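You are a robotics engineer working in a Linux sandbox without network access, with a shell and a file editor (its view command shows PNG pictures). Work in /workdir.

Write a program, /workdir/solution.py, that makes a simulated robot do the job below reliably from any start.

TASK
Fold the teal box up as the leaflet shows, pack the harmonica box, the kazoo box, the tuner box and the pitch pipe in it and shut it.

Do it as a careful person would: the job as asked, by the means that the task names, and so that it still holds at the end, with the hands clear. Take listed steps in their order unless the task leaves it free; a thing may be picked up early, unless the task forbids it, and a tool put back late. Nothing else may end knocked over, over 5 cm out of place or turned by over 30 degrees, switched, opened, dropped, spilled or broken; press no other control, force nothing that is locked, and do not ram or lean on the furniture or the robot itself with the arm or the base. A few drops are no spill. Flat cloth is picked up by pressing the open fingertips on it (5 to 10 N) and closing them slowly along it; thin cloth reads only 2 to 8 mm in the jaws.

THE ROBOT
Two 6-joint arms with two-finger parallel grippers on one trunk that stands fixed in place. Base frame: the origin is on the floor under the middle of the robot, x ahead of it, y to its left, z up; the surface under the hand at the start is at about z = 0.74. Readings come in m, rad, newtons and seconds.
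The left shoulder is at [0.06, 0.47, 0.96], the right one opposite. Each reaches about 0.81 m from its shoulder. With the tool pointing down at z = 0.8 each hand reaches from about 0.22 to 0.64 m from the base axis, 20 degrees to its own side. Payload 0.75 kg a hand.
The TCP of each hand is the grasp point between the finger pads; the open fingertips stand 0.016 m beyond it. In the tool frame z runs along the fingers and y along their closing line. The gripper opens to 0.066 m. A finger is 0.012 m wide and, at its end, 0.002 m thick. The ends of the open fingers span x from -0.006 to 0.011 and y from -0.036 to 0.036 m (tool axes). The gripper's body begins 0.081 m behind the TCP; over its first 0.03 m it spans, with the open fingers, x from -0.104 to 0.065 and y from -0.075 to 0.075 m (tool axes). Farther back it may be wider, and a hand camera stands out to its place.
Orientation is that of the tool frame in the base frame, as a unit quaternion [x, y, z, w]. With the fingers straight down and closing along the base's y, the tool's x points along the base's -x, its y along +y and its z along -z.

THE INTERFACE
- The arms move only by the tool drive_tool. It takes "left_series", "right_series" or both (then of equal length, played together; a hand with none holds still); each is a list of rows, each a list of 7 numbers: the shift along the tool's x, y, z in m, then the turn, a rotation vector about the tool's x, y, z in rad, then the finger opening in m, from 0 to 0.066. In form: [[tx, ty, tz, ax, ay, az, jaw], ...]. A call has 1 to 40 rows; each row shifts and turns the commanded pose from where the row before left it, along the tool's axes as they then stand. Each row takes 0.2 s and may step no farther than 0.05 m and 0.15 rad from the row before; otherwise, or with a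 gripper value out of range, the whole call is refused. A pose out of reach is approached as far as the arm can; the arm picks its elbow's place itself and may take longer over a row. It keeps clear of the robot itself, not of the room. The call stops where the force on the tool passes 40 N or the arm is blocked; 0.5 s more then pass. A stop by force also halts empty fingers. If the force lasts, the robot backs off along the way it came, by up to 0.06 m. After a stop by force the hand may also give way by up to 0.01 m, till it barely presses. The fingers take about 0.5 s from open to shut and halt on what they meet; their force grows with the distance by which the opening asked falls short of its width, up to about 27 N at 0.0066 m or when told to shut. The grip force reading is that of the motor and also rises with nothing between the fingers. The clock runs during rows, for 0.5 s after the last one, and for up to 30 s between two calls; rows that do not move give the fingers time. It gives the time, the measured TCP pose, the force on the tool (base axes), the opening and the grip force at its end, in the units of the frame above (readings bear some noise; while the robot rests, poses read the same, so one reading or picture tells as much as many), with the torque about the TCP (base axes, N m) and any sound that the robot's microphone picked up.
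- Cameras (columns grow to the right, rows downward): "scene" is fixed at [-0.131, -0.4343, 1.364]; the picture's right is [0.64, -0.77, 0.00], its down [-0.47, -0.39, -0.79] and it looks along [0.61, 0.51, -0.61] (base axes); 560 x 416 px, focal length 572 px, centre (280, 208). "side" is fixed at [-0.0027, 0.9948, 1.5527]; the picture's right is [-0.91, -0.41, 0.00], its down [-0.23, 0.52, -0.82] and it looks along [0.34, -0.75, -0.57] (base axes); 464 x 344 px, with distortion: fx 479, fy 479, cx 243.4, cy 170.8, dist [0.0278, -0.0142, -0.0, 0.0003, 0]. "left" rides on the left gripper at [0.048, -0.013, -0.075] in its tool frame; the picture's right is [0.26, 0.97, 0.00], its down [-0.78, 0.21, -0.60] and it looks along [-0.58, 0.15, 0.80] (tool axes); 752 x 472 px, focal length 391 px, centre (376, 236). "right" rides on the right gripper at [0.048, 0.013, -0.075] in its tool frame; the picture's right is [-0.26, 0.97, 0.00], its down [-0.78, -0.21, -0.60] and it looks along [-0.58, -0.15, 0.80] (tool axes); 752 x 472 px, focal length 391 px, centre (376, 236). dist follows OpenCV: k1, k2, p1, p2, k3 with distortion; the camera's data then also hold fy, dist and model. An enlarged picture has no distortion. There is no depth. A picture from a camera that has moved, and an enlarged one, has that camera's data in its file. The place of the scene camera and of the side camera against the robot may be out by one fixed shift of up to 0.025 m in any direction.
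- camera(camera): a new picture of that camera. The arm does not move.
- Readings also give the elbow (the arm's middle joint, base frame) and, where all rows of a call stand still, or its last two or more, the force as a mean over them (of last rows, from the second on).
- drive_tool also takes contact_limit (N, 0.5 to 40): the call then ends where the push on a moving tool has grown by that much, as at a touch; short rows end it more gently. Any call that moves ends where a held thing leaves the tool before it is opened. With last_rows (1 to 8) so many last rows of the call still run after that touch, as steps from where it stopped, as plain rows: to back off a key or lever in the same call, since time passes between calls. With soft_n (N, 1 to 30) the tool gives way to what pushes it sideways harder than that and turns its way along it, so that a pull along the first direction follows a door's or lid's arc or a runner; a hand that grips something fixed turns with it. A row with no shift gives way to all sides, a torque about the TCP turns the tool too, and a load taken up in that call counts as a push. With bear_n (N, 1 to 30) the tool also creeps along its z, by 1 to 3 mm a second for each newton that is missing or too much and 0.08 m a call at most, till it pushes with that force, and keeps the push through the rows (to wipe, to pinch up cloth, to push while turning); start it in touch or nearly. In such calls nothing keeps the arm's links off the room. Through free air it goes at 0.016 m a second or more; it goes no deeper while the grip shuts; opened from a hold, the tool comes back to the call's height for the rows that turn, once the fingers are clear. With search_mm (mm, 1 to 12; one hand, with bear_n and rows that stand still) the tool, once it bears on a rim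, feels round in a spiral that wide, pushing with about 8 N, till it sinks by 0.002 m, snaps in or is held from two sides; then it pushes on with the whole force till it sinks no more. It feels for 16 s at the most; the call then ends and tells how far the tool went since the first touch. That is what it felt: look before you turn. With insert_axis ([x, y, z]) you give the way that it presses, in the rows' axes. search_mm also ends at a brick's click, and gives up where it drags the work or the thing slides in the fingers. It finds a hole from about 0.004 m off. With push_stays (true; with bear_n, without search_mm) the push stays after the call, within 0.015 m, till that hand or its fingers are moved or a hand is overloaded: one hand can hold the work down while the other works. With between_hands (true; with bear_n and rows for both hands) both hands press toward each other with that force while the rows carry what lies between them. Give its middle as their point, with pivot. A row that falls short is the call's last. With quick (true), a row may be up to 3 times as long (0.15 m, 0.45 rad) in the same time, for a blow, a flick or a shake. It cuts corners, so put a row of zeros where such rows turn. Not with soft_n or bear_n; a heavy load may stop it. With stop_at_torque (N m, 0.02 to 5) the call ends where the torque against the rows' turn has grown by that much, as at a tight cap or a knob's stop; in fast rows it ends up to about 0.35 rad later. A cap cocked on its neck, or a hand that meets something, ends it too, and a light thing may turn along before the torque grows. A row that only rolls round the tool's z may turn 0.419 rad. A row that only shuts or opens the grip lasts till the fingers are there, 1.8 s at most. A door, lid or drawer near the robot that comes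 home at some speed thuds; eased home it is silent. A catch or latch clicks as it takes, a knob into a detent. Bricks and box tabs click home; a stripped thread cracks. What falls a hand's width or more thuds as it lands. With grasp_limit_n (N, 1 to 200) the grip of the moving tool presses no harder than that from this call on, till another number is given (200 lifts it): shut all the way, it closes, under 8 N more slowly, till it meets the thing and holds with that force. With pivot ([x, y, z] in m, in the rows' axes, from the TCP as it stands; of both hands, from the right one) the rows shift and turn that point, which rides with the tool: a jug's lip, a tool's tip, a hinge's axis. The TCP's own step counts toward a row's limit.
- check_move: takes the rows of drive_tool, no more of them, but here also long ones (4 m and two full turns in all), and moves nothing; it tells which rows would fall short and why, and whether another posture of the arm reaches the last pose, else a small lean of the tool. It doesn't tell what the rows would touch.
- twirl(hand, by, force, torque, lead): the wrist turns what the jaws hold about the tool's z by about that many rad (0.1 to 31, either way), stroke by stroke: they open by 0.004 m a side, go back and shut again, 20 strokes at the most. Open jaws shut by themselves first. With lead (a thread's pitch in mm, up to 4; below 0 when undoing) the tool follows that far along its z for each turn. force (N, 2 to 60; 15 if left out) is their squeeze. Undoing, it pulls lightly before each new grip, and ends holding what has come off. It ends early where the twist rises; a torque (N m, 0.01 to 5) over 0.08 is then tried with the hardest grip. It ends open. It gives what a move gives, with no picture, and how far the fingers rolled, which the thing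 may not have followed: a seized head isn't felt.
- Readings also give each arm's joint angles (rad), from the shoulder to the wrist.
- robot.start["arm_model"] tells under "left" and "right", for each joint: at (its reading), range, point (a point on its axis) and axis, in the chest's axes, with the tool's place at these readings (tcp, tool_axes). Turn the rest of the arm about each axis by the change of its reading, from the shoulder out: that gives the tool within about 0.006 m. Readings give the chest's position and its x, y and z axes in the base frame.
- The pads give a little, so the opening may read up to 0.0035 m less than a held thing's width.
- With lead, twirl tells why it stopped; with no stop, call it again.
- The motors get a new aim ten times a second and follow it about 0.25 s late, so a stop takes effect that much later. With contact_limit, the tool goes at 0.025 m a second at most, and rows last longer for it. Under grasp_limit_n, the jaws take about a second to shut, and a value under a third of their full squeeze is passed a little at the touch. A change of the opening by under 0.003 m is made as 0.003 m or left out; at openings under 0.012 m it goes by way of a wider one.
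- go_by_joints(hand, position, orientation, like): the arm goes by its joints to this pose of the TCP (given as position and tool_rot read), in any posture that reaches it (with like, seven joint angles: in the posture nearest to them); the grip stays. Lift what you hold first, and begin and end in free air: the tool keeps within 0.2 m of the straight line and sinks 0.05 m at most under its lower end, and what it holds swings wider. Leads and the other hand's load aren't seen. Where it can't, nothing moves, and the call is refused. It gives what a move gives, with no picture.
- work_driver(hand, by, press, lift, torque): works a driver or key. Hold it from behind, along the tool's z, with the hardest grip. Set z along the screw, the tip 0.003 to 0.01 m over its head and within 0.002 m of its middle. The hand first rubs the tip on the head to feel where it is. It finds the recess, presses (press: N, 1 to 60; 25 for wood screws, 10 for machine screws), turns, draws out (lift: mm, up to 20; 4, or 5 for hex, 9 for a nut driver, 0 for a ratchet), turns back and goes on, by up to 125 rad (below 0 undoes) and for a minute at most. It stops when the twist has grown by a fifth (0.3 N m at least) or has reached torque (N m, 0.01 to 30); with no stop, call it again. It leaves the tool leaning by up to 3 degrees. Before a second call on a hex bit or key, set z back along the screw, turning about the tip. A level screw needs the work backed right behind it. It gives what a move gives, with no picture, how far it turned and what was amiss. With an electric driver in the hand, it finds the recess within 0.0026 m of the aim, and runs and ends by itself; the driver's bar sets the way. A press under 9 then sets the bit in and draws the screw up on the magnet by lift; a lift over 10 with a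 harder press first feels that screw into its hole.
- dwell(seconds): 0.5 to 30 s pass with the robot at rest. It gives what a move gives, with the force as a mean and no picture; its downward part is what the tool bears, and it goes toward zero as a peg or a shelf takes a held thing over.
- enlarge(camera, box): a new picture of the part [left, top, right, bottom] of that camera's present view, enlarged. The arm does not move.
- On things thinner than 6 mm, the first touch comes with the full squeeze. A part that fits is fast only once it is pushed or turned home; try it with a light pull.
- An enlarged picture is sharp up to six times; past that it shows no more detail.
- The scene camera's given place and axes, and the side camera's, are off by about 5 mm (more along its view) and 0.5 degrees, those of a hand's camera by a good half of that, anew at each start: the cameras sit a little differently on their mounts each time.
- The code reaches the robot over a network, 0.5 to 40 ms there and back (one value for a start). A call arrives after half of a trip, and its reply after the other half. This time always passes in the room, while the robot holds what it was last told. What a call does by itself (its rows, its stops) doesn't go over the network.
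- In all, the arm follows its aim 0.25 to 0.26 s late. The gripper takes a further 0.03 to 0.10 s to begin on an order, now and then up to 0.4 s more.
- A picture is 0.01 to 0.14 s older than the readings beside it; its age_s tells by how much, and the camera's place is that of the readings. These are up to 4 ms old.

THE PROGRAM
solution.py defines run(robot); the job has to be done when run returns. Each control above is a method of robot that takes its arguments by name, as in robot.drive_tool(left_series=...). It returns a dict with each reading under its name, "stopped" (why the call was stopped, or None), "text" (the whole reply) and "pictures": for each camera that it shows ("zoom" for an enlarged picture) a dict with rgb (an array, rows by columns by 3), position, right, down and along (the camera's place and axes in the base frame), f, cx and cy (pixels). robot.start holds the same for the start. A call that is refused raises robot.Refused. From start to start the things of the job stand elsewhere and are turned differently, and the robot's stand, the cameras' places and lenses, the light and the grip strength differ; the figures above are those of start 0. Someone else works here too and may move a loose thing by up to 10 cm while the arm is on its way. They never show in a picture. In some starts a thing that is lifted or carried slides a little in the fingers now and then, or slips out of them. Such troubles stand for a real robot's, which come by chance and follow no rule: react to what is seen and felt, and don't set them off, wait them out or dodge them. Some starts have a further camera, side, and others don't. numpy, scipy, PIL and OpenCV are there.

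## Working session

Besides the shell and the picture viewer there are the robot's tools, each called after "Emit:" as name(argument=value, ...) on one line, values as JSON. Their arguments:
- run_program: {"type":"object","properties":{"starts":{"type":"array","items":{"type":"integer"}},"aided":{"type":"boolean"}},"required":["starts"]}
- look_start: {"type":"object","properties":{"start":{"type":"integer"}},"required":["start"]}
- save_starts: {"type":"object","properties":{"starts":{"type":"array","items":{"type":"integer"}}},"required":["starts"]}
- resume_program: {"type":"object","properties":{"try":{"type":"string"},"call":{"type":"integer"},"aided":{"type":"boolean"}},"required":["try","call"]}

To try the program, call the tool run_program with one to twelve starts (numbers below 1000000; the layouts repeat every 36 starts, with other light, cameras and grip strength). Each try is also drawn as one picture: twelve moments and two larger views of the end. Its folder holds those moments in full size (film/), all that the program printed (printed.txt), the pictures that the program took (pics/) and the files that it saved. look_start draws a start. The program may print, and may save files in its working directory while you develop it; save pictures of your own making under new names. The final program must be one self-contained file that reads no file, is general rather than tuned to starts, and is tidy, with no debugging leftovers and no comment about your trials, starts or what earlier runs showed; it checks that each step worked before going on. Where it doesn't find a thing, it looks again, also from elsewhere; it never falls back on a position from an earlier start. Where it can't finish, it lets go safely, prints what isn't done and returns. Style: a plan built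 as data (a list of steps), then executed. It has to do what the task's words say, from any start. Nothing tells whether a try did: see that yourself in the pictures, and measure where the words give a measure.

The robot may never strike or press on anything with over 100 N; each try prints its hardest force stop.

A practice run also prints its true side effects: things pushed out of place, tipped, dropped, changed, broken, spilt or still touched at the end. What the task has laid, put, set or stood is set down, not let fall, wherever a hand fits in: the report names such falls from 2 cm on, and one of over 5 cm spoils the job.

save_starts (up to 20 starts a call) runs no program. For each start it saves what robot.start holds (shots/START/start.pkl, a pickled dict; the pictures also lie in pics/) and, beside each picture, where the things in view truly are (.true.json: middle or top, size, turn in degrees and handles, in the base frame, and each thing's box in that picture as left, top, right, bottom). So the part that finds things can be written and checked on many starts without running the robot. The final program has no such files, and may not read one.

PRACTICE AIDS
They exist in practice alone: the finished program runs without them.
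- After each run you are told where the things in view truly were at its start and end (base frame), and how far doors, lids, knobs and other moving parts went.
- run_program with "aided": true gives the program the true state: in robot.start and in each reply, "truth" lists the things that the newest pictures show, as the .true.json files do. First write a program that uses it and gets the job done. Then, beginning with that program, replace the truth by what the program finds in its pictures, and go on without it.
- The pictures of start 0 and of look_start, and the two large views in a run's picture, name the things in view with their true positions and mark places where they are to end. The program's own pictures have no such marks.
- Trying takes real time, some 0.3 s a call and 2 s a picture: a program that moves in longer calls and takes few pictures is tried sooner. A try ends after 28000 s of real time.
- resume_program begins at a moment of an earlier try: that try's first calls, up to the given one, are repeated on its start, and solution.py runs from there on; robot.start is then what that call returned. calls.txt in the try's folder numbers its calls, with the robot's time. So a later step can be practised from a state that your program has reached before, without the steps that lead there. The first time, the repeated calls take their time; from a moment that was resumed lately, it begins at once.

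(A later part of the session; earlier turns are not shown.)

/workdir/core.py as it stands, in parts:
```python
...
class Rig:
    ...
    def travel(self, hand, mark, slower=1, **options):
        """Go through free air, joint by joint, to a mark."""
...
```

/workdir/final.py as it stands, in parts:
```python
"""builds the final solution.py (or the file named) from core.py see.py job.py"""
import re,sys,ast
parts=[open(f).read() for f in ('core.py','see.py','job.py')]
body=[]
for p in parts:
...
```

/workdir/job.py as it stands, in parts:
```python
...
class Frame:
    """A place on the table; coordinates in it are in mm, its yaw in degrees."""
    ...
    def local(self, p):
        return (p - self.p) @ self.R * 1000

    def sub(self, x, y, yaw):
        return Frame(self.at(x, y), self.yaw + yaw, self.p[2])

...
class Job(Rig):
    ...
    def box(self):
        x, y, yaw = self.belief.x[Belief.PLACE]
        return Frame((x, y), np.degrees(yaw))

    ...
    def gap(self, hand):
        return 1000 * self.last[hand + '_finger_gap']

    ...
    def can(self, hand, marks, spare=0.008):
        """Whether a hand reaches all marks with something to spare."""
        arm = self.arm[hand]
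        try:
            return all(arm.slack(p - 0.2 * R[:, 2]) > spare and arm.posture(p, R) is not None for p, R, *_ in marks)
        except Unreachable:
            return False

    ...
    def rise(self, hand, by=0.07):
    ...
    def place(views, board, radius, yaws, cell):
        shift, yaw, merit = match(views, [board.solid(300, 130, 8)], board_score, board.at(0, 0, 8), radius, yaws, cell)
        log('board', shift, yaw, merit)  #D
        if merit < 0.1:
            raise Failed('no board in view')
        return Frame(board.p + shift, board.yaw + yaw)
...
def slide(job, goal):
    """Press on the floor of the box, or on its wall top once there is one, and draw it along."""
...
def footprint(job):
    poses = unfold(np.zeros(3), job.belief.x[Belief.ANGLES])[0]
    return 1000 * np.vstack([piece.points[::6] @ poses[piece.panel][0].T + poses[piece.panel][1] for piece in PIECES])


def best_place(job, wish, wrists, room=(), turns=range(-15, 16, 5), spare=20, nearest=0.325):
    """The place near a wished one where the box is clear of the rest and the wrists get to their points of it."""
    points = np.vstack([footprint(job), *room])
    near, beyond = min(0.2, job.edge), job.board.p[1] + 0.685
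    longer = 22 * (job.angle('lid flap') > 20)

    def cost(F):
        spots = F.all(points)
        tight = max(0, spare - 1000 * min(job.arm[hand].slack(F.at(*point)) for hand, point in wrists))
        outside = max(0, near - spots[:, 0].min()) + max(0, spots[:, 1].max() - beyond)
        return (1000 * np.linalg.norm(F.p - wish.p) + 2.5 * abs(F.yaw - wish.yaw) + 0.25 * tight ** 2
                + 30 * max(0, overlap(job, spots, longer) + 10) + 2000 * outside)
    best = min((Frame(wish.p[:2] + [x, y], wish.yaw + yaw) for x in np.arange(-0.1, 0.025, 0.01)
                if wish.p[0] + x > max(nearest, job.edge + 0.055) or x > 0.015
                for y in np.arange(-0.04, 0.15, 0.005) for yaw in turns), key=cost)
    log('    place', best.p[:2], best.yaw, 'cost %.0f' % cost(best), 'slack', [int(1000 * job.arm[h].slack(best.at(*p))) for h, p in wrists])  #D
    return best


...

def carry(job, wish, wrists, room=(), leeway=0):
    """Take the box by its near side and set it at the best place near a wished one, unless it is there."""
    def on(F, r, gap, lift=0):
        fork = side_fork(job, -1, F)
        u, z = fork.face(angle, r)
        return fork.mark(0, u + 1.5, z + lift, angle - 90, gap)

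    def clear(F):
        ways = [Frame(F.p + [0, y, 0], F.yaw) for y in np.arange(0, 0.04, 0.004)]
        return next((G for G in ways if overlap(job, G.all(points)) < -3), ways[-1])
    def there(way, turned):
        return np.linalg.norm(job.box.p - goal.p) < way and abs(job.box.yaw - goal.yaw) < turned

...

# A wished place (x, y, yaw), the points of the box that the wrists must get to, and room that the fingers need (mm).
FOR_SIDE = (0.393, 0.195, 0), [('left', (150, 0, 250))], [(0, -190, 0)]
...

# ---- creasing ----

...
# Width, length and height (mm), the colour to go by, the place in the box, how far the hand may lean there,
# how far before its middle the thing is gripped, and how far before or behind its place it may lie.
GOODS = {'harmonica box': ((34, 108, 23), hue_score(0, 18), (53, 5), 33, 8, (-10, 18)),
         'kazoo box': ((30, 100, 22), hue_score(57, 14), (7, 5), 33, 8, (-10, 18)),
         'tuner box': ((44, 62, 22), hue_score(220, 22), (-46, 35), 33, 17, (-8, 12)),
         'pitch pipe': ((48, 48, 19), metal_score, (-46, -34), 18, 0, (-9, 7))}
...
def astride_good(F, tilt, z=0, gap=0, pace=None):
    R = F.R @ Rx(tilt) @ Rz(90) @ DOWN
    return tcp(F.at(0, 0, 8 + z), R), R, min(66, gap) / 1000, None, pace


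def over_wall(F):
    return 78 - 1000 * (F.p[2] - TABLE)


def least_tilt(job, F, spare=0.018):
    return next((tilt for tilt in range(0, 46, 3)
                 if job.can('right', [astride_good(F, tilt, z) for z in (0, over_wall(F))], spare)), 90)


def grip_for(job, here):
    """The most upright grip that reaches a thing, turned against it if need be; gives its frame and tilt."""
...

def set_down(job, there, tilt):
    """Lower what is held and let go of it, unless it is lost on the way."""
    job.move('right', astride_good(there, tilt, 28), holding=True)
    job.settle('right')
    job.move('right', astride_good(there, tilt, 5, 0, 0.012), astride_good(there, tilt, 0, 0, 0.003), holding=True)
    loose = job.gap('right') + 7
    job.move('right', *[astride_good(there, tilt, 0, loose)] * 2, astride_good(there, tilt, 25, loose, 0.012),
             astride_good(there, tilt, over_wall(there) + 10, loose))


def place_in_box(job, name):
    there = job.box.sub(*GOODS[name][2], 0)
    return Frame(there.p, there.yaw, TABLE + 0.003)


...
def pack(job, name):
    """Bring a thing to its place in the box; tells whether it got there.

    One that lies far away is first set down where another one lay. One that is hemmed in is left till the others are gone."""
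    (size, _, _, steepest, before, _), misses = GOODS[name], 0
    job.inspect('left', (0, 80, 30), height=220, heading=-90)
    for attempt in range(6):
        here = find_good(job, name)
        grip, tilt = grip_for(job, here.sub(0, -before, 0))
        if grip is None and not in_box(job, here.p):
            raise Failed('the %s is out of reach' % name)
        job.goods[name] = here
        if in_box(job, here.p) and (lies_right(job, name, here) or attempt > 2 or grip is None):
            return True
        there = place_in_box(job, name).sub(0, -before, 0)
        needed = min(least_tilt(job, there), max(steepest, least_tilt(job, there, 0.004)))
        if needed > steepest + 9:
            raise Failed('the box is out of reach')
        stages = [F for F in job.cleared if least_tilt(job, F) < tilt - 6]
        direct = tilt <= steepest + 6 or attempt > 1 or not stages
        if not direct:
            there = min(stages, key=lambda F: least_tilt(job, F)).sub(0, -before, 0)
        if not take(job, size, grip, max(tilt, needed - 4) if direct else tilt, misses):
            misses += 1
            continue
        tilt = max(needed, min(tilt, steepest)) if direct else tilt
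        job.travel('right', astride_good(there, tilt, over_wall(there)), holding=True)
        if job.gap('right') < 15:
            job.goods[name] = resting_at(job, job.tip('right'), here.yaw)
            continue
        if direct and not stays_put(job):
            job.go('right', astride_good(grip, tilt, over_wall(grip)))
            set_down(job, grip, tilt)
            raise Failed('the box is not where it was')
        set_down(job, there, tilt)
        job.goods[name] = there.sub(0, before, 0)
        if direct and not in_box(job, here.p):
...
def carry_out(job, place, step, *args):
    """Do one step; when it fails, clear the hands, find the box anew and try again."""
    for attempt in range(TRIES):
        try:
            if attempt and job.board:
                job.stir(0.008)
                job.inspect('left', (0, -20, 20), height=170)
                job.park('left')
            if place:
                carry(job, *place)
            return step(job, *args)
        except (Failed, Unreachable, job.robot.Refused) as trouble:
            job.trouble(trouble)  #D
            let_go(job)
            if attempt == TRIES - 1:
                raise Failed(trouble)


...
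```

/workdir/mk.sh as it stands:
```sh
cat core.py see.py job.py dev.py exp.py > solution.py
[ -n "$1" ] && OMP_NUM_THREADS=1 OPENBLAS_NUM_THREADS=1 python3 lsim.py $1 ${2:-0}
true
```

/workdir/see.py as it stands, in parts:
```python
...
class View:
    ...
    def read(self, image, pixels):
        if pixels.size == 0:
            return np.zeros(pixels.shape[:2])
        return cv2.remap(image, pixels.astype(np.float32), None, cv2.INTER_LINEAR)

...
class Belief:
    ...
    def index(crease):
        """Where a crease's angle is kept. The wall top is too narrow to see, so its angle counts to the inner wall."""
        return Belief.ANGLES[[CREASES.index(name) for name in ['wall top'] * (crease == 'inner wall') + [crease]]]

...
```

```bash
cd /workdir; cat exp.py; cat par.sh batch.sh; grep -n "FOR_\|best_place\|STILL_THERE" job.py exp*.py dev.py | cut -c1-170
```

```text
def setup(job,plan):
    first=int(PAR('first',0))
    if not first: return plan
    f={}
    if first>5: f.update(LS=PAR('S',81),RS=PAR('S',81)+2,LB=-7,RB=-10)
    if first>7: f.update(LF=77,RF=77)
    if first>10: f.update(LS=(90,82),RS=(90,82),LF=(90,77),RF=(90,77),FW=(90,45),WT=(90,50),IW=(90,55))
    if first>12: f.update(LB=87,RB=87)
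    if first>15: f.update(LW=91,RW=91,FL=52)
    if first>16: f.update(BW=33)
    f.update({k:PAR(k,0) for k in('BW','LID','LB','RB') if k in _P})
    if 'FW' in _P: f.update(FW=PAR('FW',0),WT=PAR('WT',0),IW=PAR('IW',0))
    if first>10: job.robot.latch()
    job.robot.setfold(**f); job.note(job.robot.reply()); job.belief.x=job.true_x(); job.park('right','left'); local_board(job); job.robot.trace=int(PAR('trace',0))
    return [p for p in plan if first<=p[0] and p[0] not in eval(_P.get('skip','[]'))]
# sh par.sh "tag:ENV=.. ENV=..:start" ... : local runs two at a time -> tmp/<tag>.txt
cp solution.py tmp/sol_par.py
for a in "$@"; do echo "$a"; done | xargs -d '\n' -P 2 -I{} sh -c 'a="{}"; t=${a%%:*}; r=${a#*:}; e=${r%:*}; s=${r##*:}; eval "$e W=$t SOL=/workdir/tmp/sol_par.py OMP_NUM_THREADS=1 OPENBLAS_NUM_THREADS=1 python3 lsim.py $s > tmp/$t.txt 2>&1"'
# sh batch.sh "starts" : local runs, two at a time, logs in tmp/L<start>.txt
cp solution.py tmp/sol_batch.py
echo $1 | tr ' ' '\n' | xargs -P 2 -I{} sh -c 'W={} SOL=/workdir/tmp/sol_batch.py OMP_NUM_THREADS=1 OPENBLAS_NUM_THREADS=1 python3 lsim.py {} ${SEED:-0} > tmp/L{}.txt 2>&1'
for s in $1; do echo "$s: $(grep -c STOP tmp/L$s.txt) stops; $(grep -h TOUCH tmp/L$s.txt | tr -d '\n' | sed 's/SOUND//g;s/  */ /g' | cut -c1-100) $(grep '^[0-9]* == ' tmp/L$s.txt | tail -2 | head -1 | cut -c1-32) $(grep FAILED tmp/L$s.txt | cut -c8-220)"; done
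job.py:326:def best_place(job, wish, wrists, room=(), turns=range(-15, 16, 5), spare=20, nearest=0.325):
job.py:355:        slide(job, best_place(job, wish, wrists, turns=[0], spare=42, nearest=nearest + 0.012))
job.py:373:    goal, points = best_place(job, Frame(wish[:2], wish[2]), wrists, room), footprint(job)
job.py:398:FOR_SIDE = (0.393, 0.195, 0), [('left', (150, 0, 250))], [(0, -190, 0)]
job.py:399:FOR_EARS = (0.375, 0.195, 0), [('left', (112, -112, 285))], [(0, -190, 0)]
job.py:400:FOR_FRONT = (0.375, 0.195, 0), [('right', (-98, -183, 205)), ('left', (66, -95, 300))], [(-66, -192, 0)]
job.py:401:FOR_LID = (0.43, 0.12, 4), [('right', (-16, -207, 216)), ('left', (135, 70, 300))]
job.py:402:FOR_PACKING = (0.36, 0.09, -20), [('right', point) for point in ((-46, -100, 196), (53, -116, 196), (-46, -96, 265), (-20, -152, 290))]
job.py:403:STILL_THERE = (*FOR_PACKING, (), 0.03)
job.py:1201:    ('raise the right side', FOR_SIDE, raise_side, 1),
job.py:1202:    ('turn the left front ear in', FOR_EARS, swing_ear, -1),
job.py:1203:    ('turn the right front ear in', FOR_EARS, swing_ear, 1),
job.py:1205:    ('raise the front wall and roll the inner wall over', FOR_FRONT, close_front),
job.py:1207:    ('turn the left back ear in', FOR_LID, sweep_ear, -1),
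job.py:1212:    ('raise the back wall', FOR_PACKING, raise_back),
job.py:1213:    *[('pack the ' + name, STILL_THERE, pack, name) for name in GOODS],
job.py:1214:    ('see that all is packed', STILL_THERE, check_goods),
job.py:1215:    ('shut the lid', STILL_THERE, shut_lid)]
```

```bash
cd /workdir; python3 - <<'E'
s=open('job.py').read()
def rep(a,b,n=1):
    global s
    assert s.count(a)==n,(a,s.count(a))
    s=s.replace(a,b)
rep("near, beyond = min(0.2, job.edge), job.board.p[1] + 0.685","near, beyond = min(0.2, job.edge), max(0.495, job.board.p[1] + 0.685)")
rep("""def best_place(job, wish, wrists, room=(), turns=range(-15, 16, 5), spare=20, nearest=0.325):""",
"""def best_place(job, wish, wrists, room, nearest, turns=range(-15, 16, 5), spare=20):""")
rep("""                if wish.p[0] + x > max(nearest, job.edge + 0.055) or x > 0.015
""","""                if wish.p[0] + x > nearest or x > 0.015
""")
rep("slide(job, best_place(job, wish, wrists, turns=[0], spare=42, nearest=nearest + 0.012))",
    "slide(job, best_place(job, wish, wrists, (), max(nearest + 0.012, job.edge + 0.055), [0], 42))")
rep('''def carry(job, wish, wrists, room=(), leeway=0):
''','''def carry(job, place):
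''')
rep('''    goal, points = best_place(job, Frame(wish[:2], wish[2]), wrists, room), footprint(job)
    if there(leeway, 300 * leeway):
''','''    wish, nearest = Frame(place.wish[:2], place.wish[2]), max(place.nearest, job.edge + place.inside)
    goal, points = best_place(job, wish, place.wrists, place.room, nearest), footprint(job)
    if there(place.leeway, 300 * place.leeway):
''')
a=s.index("# A wished place (x, y, yaw)"); b=s.index("# ---- creasing ----")
s=s[:a]+'''# A wished place (x, y, yaw), the points of the box that the wrists must get to and room that the fingers need (mm),
# the least x, the least distance from the table's edge, and how far off the box may stay (m).
Place = namedtuple('Place', 'wish wrists room nearest inside leeway', defaults=((), 0.325, 0.055, 0))
FOR_SIDE = Place((0.393, 0.195, 0), [('left', (150, 0, 250))], [(0, -190, 0)])
FOR_EARS = Place((0.375, 0.195, 0), [('left', (112, -112, 285))], [(0, -190, 0)], 0.36, 0.08)
FOR_FRONT = Place((0.375, 0.195, 0), [('right', (-98, -183, 205)), ('left', (66, -95, 300))], [(-66, -192, 0)], inside=0.075)
FOR_LID = Place((0.43, 0.12, 4), [('right', (-16, -207, 216)), ('left', (135, 70, 300))])
FOR_PACKING = Place((0.36, 0.09, -20), [('right', P) for P in ((-46, -100, 196), (53, -116, 196), (-46, -96, 265), (-20, -152, 290))])
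STILL_THERE = FOR_PACKING._replace(leeway=0.03)


'''+s[b:]
rep("carry(job, *place)","carry(job, place)")

# goods
rep("# how far before its middle the thing is gripped,","# how far before its middle the thing may be gripped,")
rep('''def set_down(job, there, tilt):''','''def lift_over(job, there, tilt):
    """Carry what is held to above a place, high over the wall in case it sags in the fingers."""
    past = there.sub(0, min(0, -34 - job.box.local(there.p)[1]), 0)
    for higher in (35, 20):
        if job.can('right', [astride_good(past, tilt, over_wall(past) + higher)], 0.004):
            job.rise('right', higher / 1000)
            job.travel('right', astride_good(past, tilt, over_wall(past) + higher), holding=True)
            break
    if job.gap('right') > 15:
        job.travel('right', astride_good(there, tilt, over_wall(there)), holding=True)


def set_down(job, there, tilt):''')
rep('''    (size, _, _, steepest, before, _), misses = GOODS[name], 0
''','''    (size, _, _, steepest, farthest, _), misses = GOODS[name], 0
''')
rep('''        grip, tilt = grip_for(job, here.sub(0, -before, 0))
''','''        before = next((before for before in (0, farthest / 2) if steepest - 6 >= max(
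            least_tilt(job, F.sub(0, -before, 0)) for F in (here, place_in_box(job, name)))), farthest)
        grip, tilt = grip_for(job, here.sub(0, -before, 0))
''')
rep('''        job.travel('right', astride_good(there, tilt, over_wall(there)), holding=True)
        if job.gap('right') < 15:
''','''        lift_over(job, there, tilt)
        if job.gap('right') < 15:
''')
open('job.py','w').write(s)
c=open('core.py').read()
c=c.replace("import re\n","import re\nfrom collections import namedtuple\n",1)
open('core.py','w').write(c)
E
cat final.py; head -12 see.py
```

```text
"""builds the final solution.py (or the file named) from core.py see.py job.py"""
import re,sys,ast
parts=[open(f).read() for f in ('core.py','see.py','job.py')]
body=[]
for p in parts:
    lines=[l for l in p.split('\n') if not l.rstrip().endswith('#D') and not re.match(r'(import|from) ',l)]
    body.append('\n'.join(lines).strip('\n'))
head='''"""Fold the teal mailer box, pack the four goods in it and shut it.

The job is the list PLAN at the end of this file. Each step looks at the box with a hand's camera, acts, and looks
again to see that it has worked. The box's frame has its origin in the middle of the floor, x toward the right side
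(away from the robot) and y toward the lid. Lengths in that frame are in mm and angles in degrees.
"""
import re

import cv2
import numpy as np
from scipy.spatial.transform import Rotation as Rot

# ---- the arms ----

'''
s=head+body[0]+'\n\n\n# ---- seeing the box ----\n\n'+body[1]+'\n\n\n# ---- the robot and what it has seen ----\n\n'+body[2]+'\n'
# drop exception names that only the logging used
t=ast.parse(s); L=s.split('\n')
for n in ast.walk(t):
    if isinstance(n,ast.ExceptHandler) and n.name and not any(isinstance(m,ast.Name) and m.id==n.name for b in n.body for m in ast.walk(b)):
        L[n.lineno-1]=L[n.lineno-1].replace(' as '+n.name,'')
s='\n'.join(L); ast.parse(s)
for bad in ('PAR(','log(','.state(','.snap(','truth','#D','report_'):
    assert bad not in s,bad
open(sys.argv[1] if len(sys.argv)>1 else 'solution.py','w').write(s)
print(len(L),'lines, longest',max(map(len,L)))
import cv2
from scipy.spatial import ConvexHull

TABLE = 0.74


def rectangle(x0, x1, y0, y1):
    return [(x0, y0), (x1, y0), (x1, y1), (x0, y1)]


def mirrored(outline):
    return [(-x, y) for x, y in outline[::-1]]
```

```bash
cd /workdir; grep -n "ConvexHull" see.py job.py; sed -i 's/^import re$/import re\nfrom collections import namedtuple/' final.py; sed -n 10,20p final.py; python3 final.py tmp/final.py; python3 -m pyflakes tmp/final.py 2>&1 | head; python3 - <<'E'
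import ast,builtins
s=open('/workdir/tmp/final.py').read(); t=ast.parse(s)
d=set(dir(builtins))
for n in ast.walk(t):
    if isinstance(n,(ast.FunctionDef,ast.ClassDef)): d.add(n.name)
    elif isinstance(n,ast.Name) and isinstance(n.ctx,ast.Store): d.add(n.id)
    elif isinstance(n,ast.arg): d.add(n.arg)
    elif isinstance(n,ast.alias): d.add(n.asname or n.name)
    elif isinstance(n,ast.ExceptHandler) and n.name: d.add(n.name)
u={n.id for n in ast.walk(t) if isinstance(n,ast.Name) and isinstance(n.ctx,ast.Load)}
print('undefined',u-d)
at={n.attr for n in ast.walk(t) if isinstance(n,ast.Attribute)}
print('unused',[n.name for n in ast.walk(t) if isinstance(n,(ast.FunctionDef,ast.ClassDef)) and n.name not in u|at and not n.name.startswith('__')])
E
sh mk.sh; (time CFG="var=0.02 IW=1.03" sh batch.sh "24 25") 2>&1 | tail -8
```

```text
see.py:2:from scipy.spatial import ConvexHull
The job is the list PLAN at the end of this file. Each step looks at the box with a hand's camera, acts, and looks
again to see that it has worked. The box's frame has its origin in the middle of the floor, x toward the right side
(away from the robot) and y toward the lid. Lengths in that frame are in mm and angles in degrees.
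"""
import re
from collections import namedtuple

import cv2
import numpy as np
from scipy.spatial.transform import Rotation as Rot

1897 lines, longest 142
python3.13: No module named pyflakes
undefined set()
unused ['run']
24: 0 stops;  2 == 1 sight the left hand box 3 run:2019 | carry_out:1908 | calibrate:912 | gaze:833 | go:838 | travel:261 | play:223 | drive_tool:145 | ik:100 Unreachable('left arm: too far')
25: 4 stops;  1083 == 22 shut the lid box 361, 

real	3m21.389s
user	3m22.452s
sys	0m0.393s
```

```bash
cd /workdir; sed -i '/ConvexHull/d' see.py; sh mk.sh; grep -n "place\|==\|TROUBLE\|STOP\|gripped\|SOUND" tmp/L25.txt | cut -c1-170; sh par.sh "a24:PAR='first=4' CFG='var=0.02 IW=1.03':24" "a12:PAR='first=17' BOX='(0.33,0.18,-15)' CFG='var=0':12"; grep "place\|==\|TROUBLE\|STOP\|gripped\|SOUND\|FAILED" tmp/a24.txt tmp/a12.txt | cut -c1-170
```

```text
1:2 == 0 find the blank box 461,83,9 
3:2 == 1 sight the left hand box 461,83,9 
10:27 == 2 sight the right hand box 461,83,9 
16:51 == 3 find the board box 461,83,9 
18:61 == 4 raise the left side box 461,83,9 
20:    place [0.412 0.134] 9.996 cost 72 slack [39]
39:   STOP force 40 row 7/10 LS/leftf-1=18.7,5.4 [ 0.64  1.04  1.03  0.5   1.66 -0.9 ]
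41:   STOP force 41 row 4/9 LS/leftf-1=22.0,10.4 [ 0.65  1.04  1.03  0.49  1.66 -0.9 ]
43:   STOP force 40 row 6/10 LS/leftf-1=19.4,5.3 [ 0.64  1.04  1.04  0.5   1.66 -0.89]
45:   STOP force 45 row 4/10 LS/leftf-1=24.1,10.3 [ 0.66  0.97  1.12  0.45  1.56 -0.89]
47:198 == 5 raise the right side box 420,130,9 LS=78 
48:    place [0.393 0.19 ] 0 cost 10 slack [36]
68:326 == 6 turn the left front ear in box 373,198,0 LS=77 RS=79 
69:    place [0.375 0.195] 0 cost 18 slack [16]
75:380 == 7 turn the right front ear in box 372,199,0 LS=77 RS=78 LF=78 
76:    place [0.375 0.195] 0 cost 18 slack [16]
82:443 == 8 bend the inner wall box 371,200,0 LS=77 RS=78 LF=78 RF=78 
90:482 == 9 raise the front wall and roll the inner wall over box 370,208,0 LS=77 RS=78 LF=78 RF=78 WT=14 
91:    place [0.375 0.19 ] 0 cost 10 slack [64, 55]
114:   SOUND heard: click
118:570 == 10 press the tabs home box 376,190,0 LS=89 RS=89 FW=89 LF=90 RF=90 WT=82 IW=98 
122:593 == 11 turn the left back ear in box 376,190,0 LS=89 RS=89 FW=89 LF=90 RF=90 WT=84 IW=96 
123:    place [0.43 0.12] 4 cost 0 slack [60, 21]
130:641 == 12 turn the right back ear in box 429,120,3 LS=89 RS=89 FW=89 LF=90 RF=90 LB=94 WT=83 IW=97 
135:672 == 13 fold the left wing box 429,120,3 LS=89 RS=89 FW=89 LF=90 RF=90 LB=94 RB=93 WT=83 IW=97 
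148:745 == 14 fold the right wing box 423,122,4 LS=89 RS=89 FW=89 LF=90 RF=90 LB=94 RB=92 WT=81 IW=99 LW=91 
161:822 == 15 fold the flap box 415,123,5 LS=89 RS=89 FW=89 LF=90 RF=90 LB=94 RB=92 WT=81 IW=99 LW=90 RW=91 
172:875 == 16 raise the back wall box 412,118,6 LS=89 RS=89 FW=89 LF=90 RF=90 LB=94 RB=92 WT=81 IW=99 FL=48 LW=90 RW=90 
173:    place [0.36 0.09] -20 cost 0 slack [55, 53, 59, 108]
183:943 == 17 pack the harmonica box box 361,92,-19 LS=89 RS=89 FW=89 BW=40 LF=90 RF=90 LB=94 RB=92 WT=82 IW=97 FL=48 LW=90 RW=90 
184:    place [0.36 0.09] -20 cost 0 slack [55, 53, 59, 108]
186:963   gripped tilt 20 gap 33.0 grip 27
188:978 == 18 pack the kazoo box box 362,90,-18 LS=89 RS=89 FW=89 BW=40 LF=90 RF=90 LB=94 RB=92 WT=81 IW=99 FL=48 LW=90 RW=90 
189:    place [0.36 0.09] -20 cost 0 slack [55, 53, 59, 108]
191:996   gripped tilt 17 gap 29.0 grip 27
193:1012 == 19 pack the tuner box box 362,91,-19 LS=89 RS=89 FW=89 BW=40 LF=90 RF=90 LB=94 RB=92 WT=81 IW=99 FL=48 LW=90 RW=90 
194:    place [0.36 0.09] -20 cost 0 slack [55, 53, 59, 108]
196:1029   gripped tilt 23 gap 43.0 grip 27
198:1045 == 20 pack the pitch pipe box 361,91,-19 LS=89 RS=89 FW=89 BW=40 LF=90 RF=90 LB=94 RB=92 WT=81 IW=99 FL=48 LW=90 RW=90 
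199:    place [0.36 0.09] -20 cost 0 slack [55, 53, 59, 108]
201:1062   gripped tilt 15 gap 45.9 grip 27
203:1077 == 21 see that all is packed box 361,91,-19 LS=89 RS=89 FW=89 BW=40 LF=90 RF=90 LB=94 RB=92 WT=81 IW=99 FL=48 LW=90 RW=90 
204:    place [0.36 0.09] -20 cost 0 slack [55, 53, 59, 108]
206:1083 == 22 shut the lid box 361,91,-19 LS=89 RS=89 FW=89 BW=40 LF=90 RF=90 LB=94 RB=92 WT=81 IW=99 FL=48 LW=90 RW=90 
207:    place [0.36 0.09] -20 cost 0 slack [55, 53, 59, 108]
219:1146 == END box 362,87,-19 LS=90 RS=90 FW=89 BW=87 LF=90 RF=90 LB=90 RB=90 WT=81 IW=99 LID=93 FL=86 LW=89 RW=90 
tmp/a12.txt:The right hand cannot go to its parking place: the right arm was stopped on its way
tmp/a12.txt:   SOUND CLICK
tmp/a12.txt:17 == 17 pack the harmonica box box 332,181,-16 LS=90 RS=90 FW=88 BW=30 LF=90 RF=90 LB=87 RB=87 WT=76 IW=94 FL=52 LW=91 RW=91 
tmp/a12.txt:    place [0.33 0.18] -15 cost 413 slack [-10, -10, -9, 40]
tmp/a12.txt:39   gripped WT=81 IW=84 tilt 38 gap 33.0 grip 27
tmp/a12.txt:53 == 18 pack the kazoo box box 336,177,-14 LS=89 RS=89 FW=88 BW=30 LF=90 RF=90 LB=87 RB=87 WT=81 IW=84 FL=52 LW=91 RW=91 
tmp/a12.txt:    place [0.33 0.18] -15 cost 423 slack [-10, -10, -9, 40]
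tmp/a12.txt:70   gripped tilt 32 gap 29.0 grip 27
tmp/a12.txt:86 == 19 pack the tuner box box 337,177,-14 LS=89 RS=89 FW=88 BW=30 LF=90 RF=90 LB=87 RB=87 WT=81 IW=84 FL=52 LW=91 RW=91 
tmp/a12.txt:    place [0.33 0.18] -15 cost 423 slack [-10, -10, -9, 40]
tmp/a12.txt:102   gripped tilt 38 gap 43.0 grip 27
tmp/a12.txt:   STOP force 40 row 4/4 WT/rightcam=10.1,2.7 box/rightf1=27.0,0.9 box/rightf-1=27.0,0.9 [ 1.21  1.13  0.81  0.15  0.4
tmp/a12.txt:   SOUND TOUCH rightcam/wall top t113 [[0.35, 0.41, 0.98], [0.29, 0.2, 0.78]]
tmp/a12.txt:   SOUND TOUCH front wall/rightcam t114 [[0.35, 0.41, 0.97], [0.3, 0.2, 0.78]]
tmp/a12.txt:119 == 20 pack the pitch pipe box 338,181,-14 LS=89 RS=89 FW=88 BW=30 LF=90 RF=90 LB=87 RB=87 WT=81 IW=84 FL=52 LW=91 RW=91 
tmp/a12.txt:    place [0.33 0.18] -15 cost 423 slack [-10, -10, -9, 40]
tmp/a12.txt:133   gripped tilt 20 gap 46.2 grip 27
tmp/a12.txt:   STOP force 40 row 1/5  [ 1.22  1.01  0.67  0.05  1.04 -0.11]
tmp/a12.txt:   STOP force 12 row 1/20  [ 1.22  1.02  0.67  0.05  1.04 -0.11]
tmp/a12.txt:149 TROUBLE pack:1813 | find_good:1711 | gaze:832 | go:841 Failed('the right arm was stopped on its way')
tmp/a12.txt:   STOP force 47 row 1/25  [ 1.22  0.96  0.59  0.04  1.19 -0.1 ]
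tmp/a12.txt:   STOP force 14 row 1/39  [ 1.22  0.96  0.6   0.04  1.19 -0.1 ]
tmp/a12.txt:FAILED run:2018 | carry_out:1912 Failed(Failed('the right arm was stopped on its way'))
tmp/a12.txt:162 == END box 338,181,-14 LS=89 RS=89 FW=88 BW=30 LF=90 RF=90 LB=87 RB=87 WT=81 IW=84 FL=52 LW=91 RW=91 
```

```bash
cd /workdir; tail -5 tmp/a24.txt | cut -c1-250; sed -n '/== 19/,$p' tmp/a12.txt | cut -c1-200; sed -n '/== 19/,/== 21/p' runs/059_start84/log.txt | cut -c1-160; sed -n 95,175p lsim.py
```

```text
<module>:213 | run:2013 | setup:2039 | park:885 | go:837 | travel:261 | play:223 | drive_tool:145 | ik:100 Unreachable('left arm: too far')
sim 4s real 1s
86 == 19 pack the tuner box box 337,177,-14 LS=89 RS=89 FW=88 BW=30 LF=90 RF=90 LB=87 RB=87 WT=81 IW=84 FL=52 LW=91 RW=91 
    place [0.33 0.18] -15 cost 423 slack [-10, -10, -9, 40]
87 look13 l 206/206 |  sd8.8
102   gripped tilt 38 gap 43.0 grip 27
111 look17 l 192/192 |  sd8.8
   STOP force 40 row 4/4 WT/rightcam=10.1,2.7 box/rightf1=27.0,0.9 box/rightf-1=27.0,0.9 [ 1.21  1.13  0.81  0.15  0.4
   SOUND TOUCH rightcam/wall top t113 [[0.35, 0.41, 0.98], [0.29, 0.2, 0.78]]
   SOUND TOUCH front wall/rightcam t114 [[0.35, 0.41, 0.97], [0.3, 0.2, 0.78]]
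119 == 20 pack the pitch pipe box 338,181,-14 LS=89 RS=89 FW=88 BW=30 LF=90 RF=90 LB=87 RB=87 WT=81 IW=84 FL=52 LW=91 RW=91 
    place [0.33 0.18] -15 cost 423 slack [-10, -10, -9, 40]
120 look19 l 252/252 |  sd8.6
133   gripped tilt 20 gap 46.2 grip 27
141 look23 l 244/244 |  sd8.5
   STOP force 40 row 1/5  [ 1.22  1.01  0.67  0.05  1.04 -0.11]
    astray right [55.331 76.101 -7.138]
   STOP force 12 row 1/20  [ 1.22  1.02  0.67  0.05  1.04 -0.11]
149 TROUBLE pack:1813 | find_good:1711 | gaze:832 | go:841 Failed('the right arm was stopped on its way')
   STOP force 47 row 1/25  [ 1.22  0.96  0.59  0.04  1.19 -0.1 ]
    astray right [-29.482 429.72  -44.457]
   STOP force 14 row 1/39  [ 1.22  0.96  0.6   0.04  1.19 -0.1 ]
FAILED run:2018 | carry_out:1912 Failed(Failed('the right arm was stopped on its way'))
162 == END box 338,181,-14 LS=89 RS=89 FW=88 BW=30 LF=90 RF=90 LB=87 RB=87 WT=81 IW=84 FL=52 LW=91 RW=91 
left [0. 0. 0. 0. 0. 0. 0. 0. 0. 0. 0. 0.]
right [0. 0. 0. 0. 0. 0. 0. 0. 0. 0. 0. 0.]
sim 162s real 29s
1259 == 19 pack the tuner box box 340,176,-13 LS=90 RS=90 FW=89 BW=29 LF=90 RF=90 LB=89 RB=87 WT=92 IW=87 FL=55 LW=90 RW=95 
    place [0.33 0.18] -15 cost 343 slack [-10, -10, -9, 41]
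1262 look96 l 247/261 |  sd0.8 err -5,-4,-0 
   spot98 tuner box cell 4 merit 1.01 err [-4. -7.] 2 z 0.759 tilt 0
   spot99 tuner box cell 4 merit 1.05 err [-8. -7.] 2 z 0.759 tilt 0
   spot99 tuner box cell 1 merit 0.98 err [-4. -4.] -1 z 0.759 tilt 0
1280   gripped tilt 35 gap 42.1 grip 33
1286 look100 l 225/252 |  sd0.9 err -2,-3,-0 
   spot101 tuner box cell 4 merit 1.05 err [-0. -0.] 1 z 0.754 tilt 0
   spot101 tuner box cell 1 merit 0.91 err [ 1. -2.] -1 z 0.754 tilt 0
1296 == 20 pack the pitch pipe box 337,176,-14 LS=89 RS=90 FW=89 BW=28 LF=90 RF=90 LB=89 RB=87 WT=92 IW=87 FL=55 LW=90 RW=95 
    place [0.33 0.18] -15 cost 343 slack [-10, -10, -9, 41]
1298 look102 l 200/220 |  sd0.8 err -0,-3,1 
   spot104 pitch pipe cell 4 merit 0.84 err [-10.  -2.] 87 z 0.757 tilt 0
   spot105 pitch pipe cell 4 merit 0.85 err [-6. -6.] 30 z 0.757 tilt 0
   spot105 pitch pipe cell 1 merit 0.63 err [-7. -5.] 30 z 0.757 tilt 0
1317   gripped tilt 17 gap 45.8 grip 33
1323 look106 l 202/220 |  sd0.9 err -2,-3,-0 
   spot107 pitch pipe cell 4 merit 0.58 err [-3. -0.] 24 z 0.752 tilt 0
   spot107 pitch pipe cell 1 merit 0.48 err [-1.  1.] 24 z 0.752 tilt 0
1334 == 21 see that all is packed box 336,176,-14 LS=89 RS=90 FW=89 BW=29 LF=90 RF=90 LB=89 RB=87 WT=92 IW=87 FL=55 LW=90 RW=95 
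            i=s.act[h]; d.ctrl[i:i+6]=s.qa[h]+s.mid[h]+s.noise[h]+s.cal[h]; d.ctrl[i+6]=s.jaw[h]/2 if s.jaw[h]>1e-4 else -0.004
            m.actuator_forcerange[i+6]=[-2*s.flim[h],54]
        for _ in range(int(round(dt/0.01))):
            mujoco.mj_step(m,d,5); th=d.qpos[s.cq]
            if os.environ.get('FINE') and float(os.environ['FINE'])<d.time<float(os.environ['FINE'])+0.3: print('%.2f %.1f'%(d.time,np.degrees(th[0])),d.solver_niter[0],[(np.round(c.frame[:3],2).tolist(),round(c.dist*1000,2)) for c in d.contact[:d.ncon] if 'leftf-1' in (m.geom(c.geom1).name,m.geom(c.geom2).name)],s.contacts())
            s.rest=np.minimum(np.maximum(s.rest,np.where(th>y0,(th-y0)/(1+CFG['hard']),th-y0)),th+y0); m.qpos_spring[s.cq]=s.rest
            s.work=np.maximum(s.work,s.rest); kk=CFG['my']*s.wid*(1-CFG['soft']*np.minimum(1,s.work/0.8))*s.str/(y0+CFG['hard']*s.work)
            if not getattr(s,'clicked',0) and th[6]>1.5 and th[7]>1.35 and th[7]+th[8]>3.08: s.clicked=1; s.events.append('heard: click')
            if s.latched: kk[6:9]=8
            m.jnt_stiffness[s.cj]=kk
            if s.latched: m.qpos_spring[s.cq[6:9]]=np.pi/2
            a,b=sorted((m.geom(c.geom1).name,m.geom(c.geom2).name))
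            if any(k in a+b for k in('rail','cam','motor','d405','fore')) or (a[:5]=='leftf' and b[:6]=='rightf'):
                if (a,b) not in s.seen: s.seen.add((a,b)); s.events.append('TOUCH %s/%s t%.0f %s'%(a,b,d.time,[s.arm[h].fk(s.q(h))[0].round(2).tolist() for h in HANDS]))
    def latch(s):
        s.latched=True; s.events.append('CLICK')
        for k in('front wall','wall top','inner wall'): s.m.joint(k).stiffness[0]=8; s.m.dof_damping[s.m.joint(k).dofadr[0]]=0.15
        s.m.qpos_spring[s.cq[6:9]]=np.pi/2
    def wrench(s,h):
        p,R,J=s.arm[h].jacobian(s.q(h)); i=s.act[h]
        a=s.m.joint(h+'0').dofadr[0]; tau=s.d.actuator_force[i:i+6]-KP*0.1*s.d.qvel[a:a+6]; Jw=J[:3,:3]+np.cross(J[3:,:3].T,-0.2*R[:,2]).T
        F=-np.linalg.solve(Jw.T,tau[:3])*[.6,.6,1]; return np.r_[F,-np.linalg.solve(J[3:,3:].T,tau[3:])+np.cross(-0.2*R[:,2],F)*0]
    def contacts(s,pat='f'):
        out={}; f=np.zeros(6); m,d=s.m,s.d
        for i in range(d.ncon):
            c=d.contact[i]; a,b=m.geom(c.geom1).name,m.geom(c.geom2).name; mujoco.mj_contactForce(m,d,i,f)
            k='table' if 'table' in a+b and 'f1' not in a+b and 'f-1' not in a+b else SH.get(a,a)+'/'+SH.get(b,b)
            if f[0]>0.05 and 'board' not in a+b: out[k]=out.get(k,0)+np.array([f[0],np.hypot(f[1],f[2])])
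        return ' '.join('%s=%.1f,%.1f'%(k,*v) for k,v in out.items() if v[0]>0.5)
    def reply(s,stopped=None):
        r=dict(clock=s.d.time,stopped=stopped,text='\n'.join(['chest']+s.events),pictures={}); s.events=[]
        for h in HANDS:
            p,R=s.arm[h].fk(s.q(h)); w=s.wrench(h)
            r.update({h+'_joint angles':np.insert(s.q(h),2,0),h+'_position':p,h+'_tool_rot':Rot.from_matrix(R).as_quat(),h+'_ft_force':w[:3],h+'_ft_torque':w[3:],
              h+'_finger_gap':s.d.qpos[s.jq[h]+6:s.jq[h]+8].sum(),h+'_grip_force':max(0,-s.d.actuator_force[s.act[h]+6]/2)})
        T=[]
        for n,b in [('teal box','base')]+[(k,k) for k in('harmonica box','kazoo box','tuner box','pitch pipe','goods board') if k in s.T]:
            B=s.d.body(b); R=B.xmat.reshape(3,3); T.append(dict(name=n,centre=list(B.xpos),yaw=np.degrees(np.arctan2(R[1,0],R[0,0])),tilt=round(np.degrees(np.arccos(min(1,R[2,2])))),size=s.T[n]['size']))
        r['truth']=T+[dict(name='teal box '+k,now=v) for k,v in s.angles().items()]
        return r
    def drive_tool(s,left_series=None,right_series=None,contact_limit=None,grasp_limit_n=None,**k):
        ser={h:np.array(v) for h,v in(('left',left_series),('right',right_series)) if v is not None}
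        F0={h:s.wrench(h)[:3] for h in ser}; n1={h:s.rng.normal(0,CFG['noise'],6)*[.7,1,1,1,1,1] for h in ser}
        for h in ser:
            assert len(ser[h])<=40 and np.linalg.norm(ser[h][:,:3],axis=1).max()<=0.05 and np.linalg.norm(ser[h][:,3:6],axis=1).max()<=0.15 and 0<=ser[h][:,6].min() and ser[h][:,6].max()<=0.0660001,(h,np.linalg.norm(ser[h][:,:3],axis=1).round(3),np.linalg.norm(ser[h][:,3:6],axis=1).round(2))
            if grasp_limit_n: s.flim[h]=min(CFG['grip'],grasp_limit_n)
        for i in range(len(next(iter(ser.values())))):
            qs={}
            for h,v in ser.items():
                p,R=s.cmd[h]; s.cmd[h]=(p+R@v[i,:3],R@turn(v[i,3:6])); q1=s.arm[h].ik(*s.cmd[h],s.qa[h]); qs[h]=(s.qa[h],q1,s.jaw[h])
                s.noise[h]+=(n1[h]-s.noise[h])*min(1,np.abs(q1-s.qa[h]).max()/0.02); s.mid[h],half=s.arm[h].lag(q1); s.m.dof_frictionloss[s.m.joint(h+'1').dofadr[0]]=half[1]*KP[1]
            n=4 if not contact_limit else max(4,int(max(np.linalg.norm(v[i,:3]) for v in ser.values())/0.025/0.05))
            for u in np.arange(1,n+1)/n:
                for h,(q0,q1,j0) in qs.items(): s.qa[h]=q0+(q1-q0)*u; s.jaw[h]=ser[h][i,6]
                s.tick(0.05)
                for h in ser:
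                    F=s.wrench(h)[:3]
                    if np.linalg.norm(F)>40 or (contact_limit and np.linalg.norm(F-F0[h])>contact_limit):
                        for g in HANDS: s.qa[g]=s.q(g)-s.mid[g]*(g in ser); s.cmd[g]=s.arm[g].fk(s.qa[g])
                        why=' '.join(c for c in s.contacts().split() if 'left' in c or 'right' in c); s.tick(0.5); return s.reply('force %.0f row %d/%d %s %s'%(np.linalg.norm(F),i+1,len(ser[h]),why,s.q(h).round(2)))
            if getattr(s,'trace',0) and i%s.trace==0: print('  row',i,'t%.1f'%s.d.time,' '.join('%s=%.0f'%(SH[k],v) for k,v in s.angles().items() if abs(v)>2),'gap %.1f'%(1000*s.d.qpos[s.jq[h]+6:s.jq[h]+8].sum()),s.contacts())
            if getattr(s,'hook',None): s.hook(i)
            if all(np.abs(v[i,:6]).max()<1e-9 for v in ser.values()): s.tick(0.3)
        s.tick(0.5); return s.reply()
    def drag(s,h):
        a=s.m.joint(h+'0').dofadr[0]; return -np.linalg.solve(s.arm[h].jacobian(s.q(h))[2].T,KP*0.1*s.d.qvel[a:a+6])[:3]
    def check_move(s,**k): return {'text':'ok'}
    def go_by_joints(s,hand,position,orientation,like):
        h=hand; s.cmd[h]=(np.array(position),Rot.from_quat(orientation).as_matrix()); q0=s.qa[h]; q1=s.arm[h].ik(*s.cmd[h],np.delete(like,2)); n=int(np.abs(q1-q0).max()/0.05)+1
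        for u in np.arange(1,n+1)/n: s.qa[h]=q0+(q1-q0)*u; s.tick(0.05)
        s.mid[h]=s.arm[h].lag(q1)[0]; s.tick(0.5); return s.reply()
    def dwell(s,seconds): s.tick(min(seconds,1)); return s.reply()
    def camera(s,camera):
        r=s.reply(); c=dict(s.st0['pictures'][camera]); r['pictures']={camera:c}
        if camera in HANDS:
            D=Rot.from_quat(r[camera+'_tool_rot']).as_matrix()@Rot.from_quat(s.st0[camera+'_tool_rot']).as_matrix().T
            c['position']=r[camera+'_position']+D@(c['position']-np.array(s.st0[camera+'_position']))
            for k in('right','down','along'): c[k]=D@c[k]
        return r
    def enlarge(s,camera,box): r=s.reply(); r['pictures']={'zoom':s.start['pictures'][camera]}; return r
```

```bash
cd /workdir; cat core.py see.py job_059.py dev.py exp.py > tmp/old.py; PAR='first=17' BOX='(0.33,0.18,-15)' CFG='var=0' W=o12 SOL=/workdir/tmp/old.py OMP_NUM_THREADS=1 python3 lsim.py 12 > tmp/o12.txt 2>&1 & 
cd /workdir; sed -i 's/^        for i in range(len(next(iter(ser.values())))):$/        for a in s.arm.values(): a.MAX_REACH=0.62\n&/' lsim.py; PAR='first=4' CFG='var=0.02 IW=1.03' W=a24 SOL=/workdir/solution.py OMP_NUM_THREADS=1 python3 lsim.py 24 > tmp/a24.txt 2>&1; wait; grep "place\|==\|TROUBLE\|STOP\|gripped\|SOUND\|FAILED" tmp/a24.txt | cut -c1-170; sed -n '/== 19/,$p' tmp/o12.txt | cut -c1-170 | head -30
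```

```text
   STOP force 246 row 1/32  [1.01 0.94 0.27 0.01 1.95 1.01]
   STOP force 9 row 1/39  [1.01 0.95 0.27 0.01 1.95 1.01]
81 == 19 pack the tuner box box 336,178,-14 LS=89 RS=89 FW=88 BW=30 LF=90 RF=90 LB=87 RB=87 WT=81 IW=84 FL=52 LW=91 RW=91 
    place [0.33 0.18] -15 cost 423 slack [-10, -10, -9, 40]
82 look13 l 208/208 |  sd8.9
99   gripped tilt 38 gap 43.0 grip 27
104 look17 l 195/195 |  sd8.8
   SOUND TOUCH rightcam/wall top t106 [[0.35, 0.42, 0.97], [0.29, 0.2, 0.78]]
   STOP force 40 row 1/8 LS/rightf1=3.6,1.9 WT/rightcam=6.5,3.9 [ 1.21  1.13  0.81  0.16  0.46 -0.22]
110 == 20 pack the pitch pipe box 331,182,-14 LS=89 RS=89 FW=88 BW=30 LF=90 RF=90 LB=87 RB=87 WT=81 IW=84 FL=52 LW=91 RW=91 
    place [0.33 0.18] -15 cost 423 slack [-10, -10, -9, 40]
111 look19 l 214/214 |  sd8.3
124   gripped tilt 20 gap 46.2 grip 27
130 look23 l 207/207 |  sd8.2
137 == 21 see that all is packed box 331,181,-13 LS=89 RS=89 FW=88 BW=30 LF=90 RF=90 LB=87 RB=87 WT=81 IW=84 FL=52 LW=91 RW=91 
    place [0.33 0.18] -15 cost 423 slack [-10, -10, -9, 40]
139 look25 r 147/147 |  sd3.0
143 == 22 shut the lid box 331,181,-13 LS=89 RS=89 FW=88 BW=30 LF=90 RF=90 LB=87 RB=87 WT=81 IW=84 FL=52 LW=91 RW=91 
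    place [0.33 0.18] -15 cost 423 slack [-10, -10, -9, 40]
145 look27 r 213/213 | BW=30~0.5 LID=-1~0.6 sd2.8
157   bears right z 52.2 push 17 F [ 2.  4. 32.]
165   over BW=90 LB=90 RB=90 LID=52 
172   both BW=85 LID=60 FL=64 
177   behind FL=69 
179   tuck LID=69 FL=106 left 84.4 miss [-0.3  0.8  0.1]
181   tuck LID=84 FL=97 left 82.9 miss [-0.4  1.3  2.1]
184   opened box 329,174,-12 FL=93 
186   pressed LID=92 FL=101 tip [-20.1 -39.5  53. ]
    tell [np.int64(172), np.int64(284), np.int64(270), np.int64(194), np.int64(176)]
206 look29 r 150/150 | LID=92~1.0 sd2.9
210 == END box 329,174,-12 LS=90 RS=90 FW=88 BW=87 LF=90 RF=90 LB=90 RB=90 WT=81 IW=85 LID=91 FL=100 LW=90 RW=90 
left [0. 0. 0. 0. 0. 0. 0. 0. 0. 0. 0. 0.]
```

```bash
cd /workdir; grep -B1 -A2 "astray" runs/05[1-9]*/log.txt | cut -c1-200 | head -60; grep -h "STOP" runs/05[89]*/log.txt | grep -v "held thing" | cut -c1-130 | sort | uniq -c | sort -rn | head -30; cat tmp/a24.txt | tail -5 | cut -c1-250
```

```text
runs/051_start19/log.txt-43 look8 r 96/99 |  sd2.9 err 3,4,-0 
runs/051_start19/log.txt:    astray right [ 2.836  5.112 15.55 ]
runs/051_start19/log.txt-52 look9 r 153/154 |  sd2.5 err 3,4,0 
runs/051_start19/log.txt-57 look10 r 170/171 |  sd1.2 err 3,4,0 
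--
runs/058_start49/log.txt-45 look8 r 120/120 |  sd2.4 err -4,4,1 
runs/058_start49/log.txt:    astray right [ 2.551  2.937 17.248]
runs/058_start49/log.txt-53 look9 r 252/253 |  sd1.5 err -5,2,1 
runs/058_start49/log.txt-57 look10 r 137/139 |  sd1.3 err -5,2,1 
--
runs/059_start25/log.txt-10 look2 l 97/113 |  sd2.8 err -4,-6,-1 
runs/059_start25/log.txt:    astray left [ 0.029 -4.164 15.812]
runs/059_start25/log.txt-16 look3 l 161/162 |  sd2.0 err -4,-8,-1 
runs/059_start25/log.txt-24 look4 l 98/101 |  sd1.6 err -4,-8,-1 
     20    STOP stopped in row 11 (left hand): the force on the tool passed its limit at 40 N (the readings are from after the
     13    STOP stopped in row 10 (left hand): the force on the tool passed its limit at 40 N (the readings are from after the
      3    STOP stopped in row 8 (left hand): the force on the tool passed its limit at 40 N (the readings are from after the 
      2    STOP stopped in row 9 (left hand): the force on the tool passed its limit at 40 N (the readings are from after the 
      2    STOP stopped in row 4 (left hand): the force on the tool passed its limit at 40 N (the readings are from after the 
      2    STOP stopped in row 3 (left hand): the force on the tool passed its limit at 44 N (the readings are from after the 
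      2    STOP stopped in row 13 (left hand): the force on the tool passed its limit at 40 N (the readings are from after the
      2    STOP stopped in row 12 (left hand): the force on the tool passed its limit at 40 N (the readings are from after the
      2    STOP stopped in row 1 (left hand): the force on the tool passed its limit at 40 N (the readings are from after the 
      1    STOP stopped in row 7 (left hand): the force on the tool passed its limit at 40 N (the readings are from after the 
      1    STOP stopped in row 5 (left hand): the force on the tool passed its limit at 40 N (the readings are from after the 
      1    STOP stopped in row 4 (right hand): the force on the tool passed its limit at 43 N (the readings are from after the
      1    STOP stopped in row 3 (right hand): the force on the tool passed its limit at 40 N (the readings are from after the
      1    STOP stopped in row 3 (left hand): the force on the tool passed its limit at 42 N (the readings are from after the 
      1    STOP stopped in row 2 (left hand): the force on the tool passed its limit at 40 N (the readings are from after the 
      1    STOP stopped in row 15 (left hand): the force on the tool passed its limit at 41 N (the readings are from after the
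      1    STOP stopped in row 14 (left hand): the force on the tool passed its limit at 40 N (the readings are from after the
      1    STOP stopped in row 10 (right hand): the force on the tool passed its limit at 56 N (the readings are from after th
      1    STOP stopped in row 10 (left hand): the force on the tool passed its limit at 48 N (the readings are from after the
      1    STOP stopped in row 10 (left hand): the force on the tool passed its limit at 46 N (the readings are from after the
<module>:214 | run:2013 | setup:2039 | park:885 | go:841 Failed('the left arm was stopped on its way')
   STOP force 246 row 1/32  [1.01 0.94 0.27 0.01 1.95 1.01]
    astray left [  52.055 -422.089   -6.063]
   STOP force 9 row 1/39  [1.01 0.95 0.27 0.01 1.95 1.01]
sim 6s real 1s
```

```bash
cd /workdir; cp job.py job_060.py; sh mk.sh
```

```text
(no output)
```

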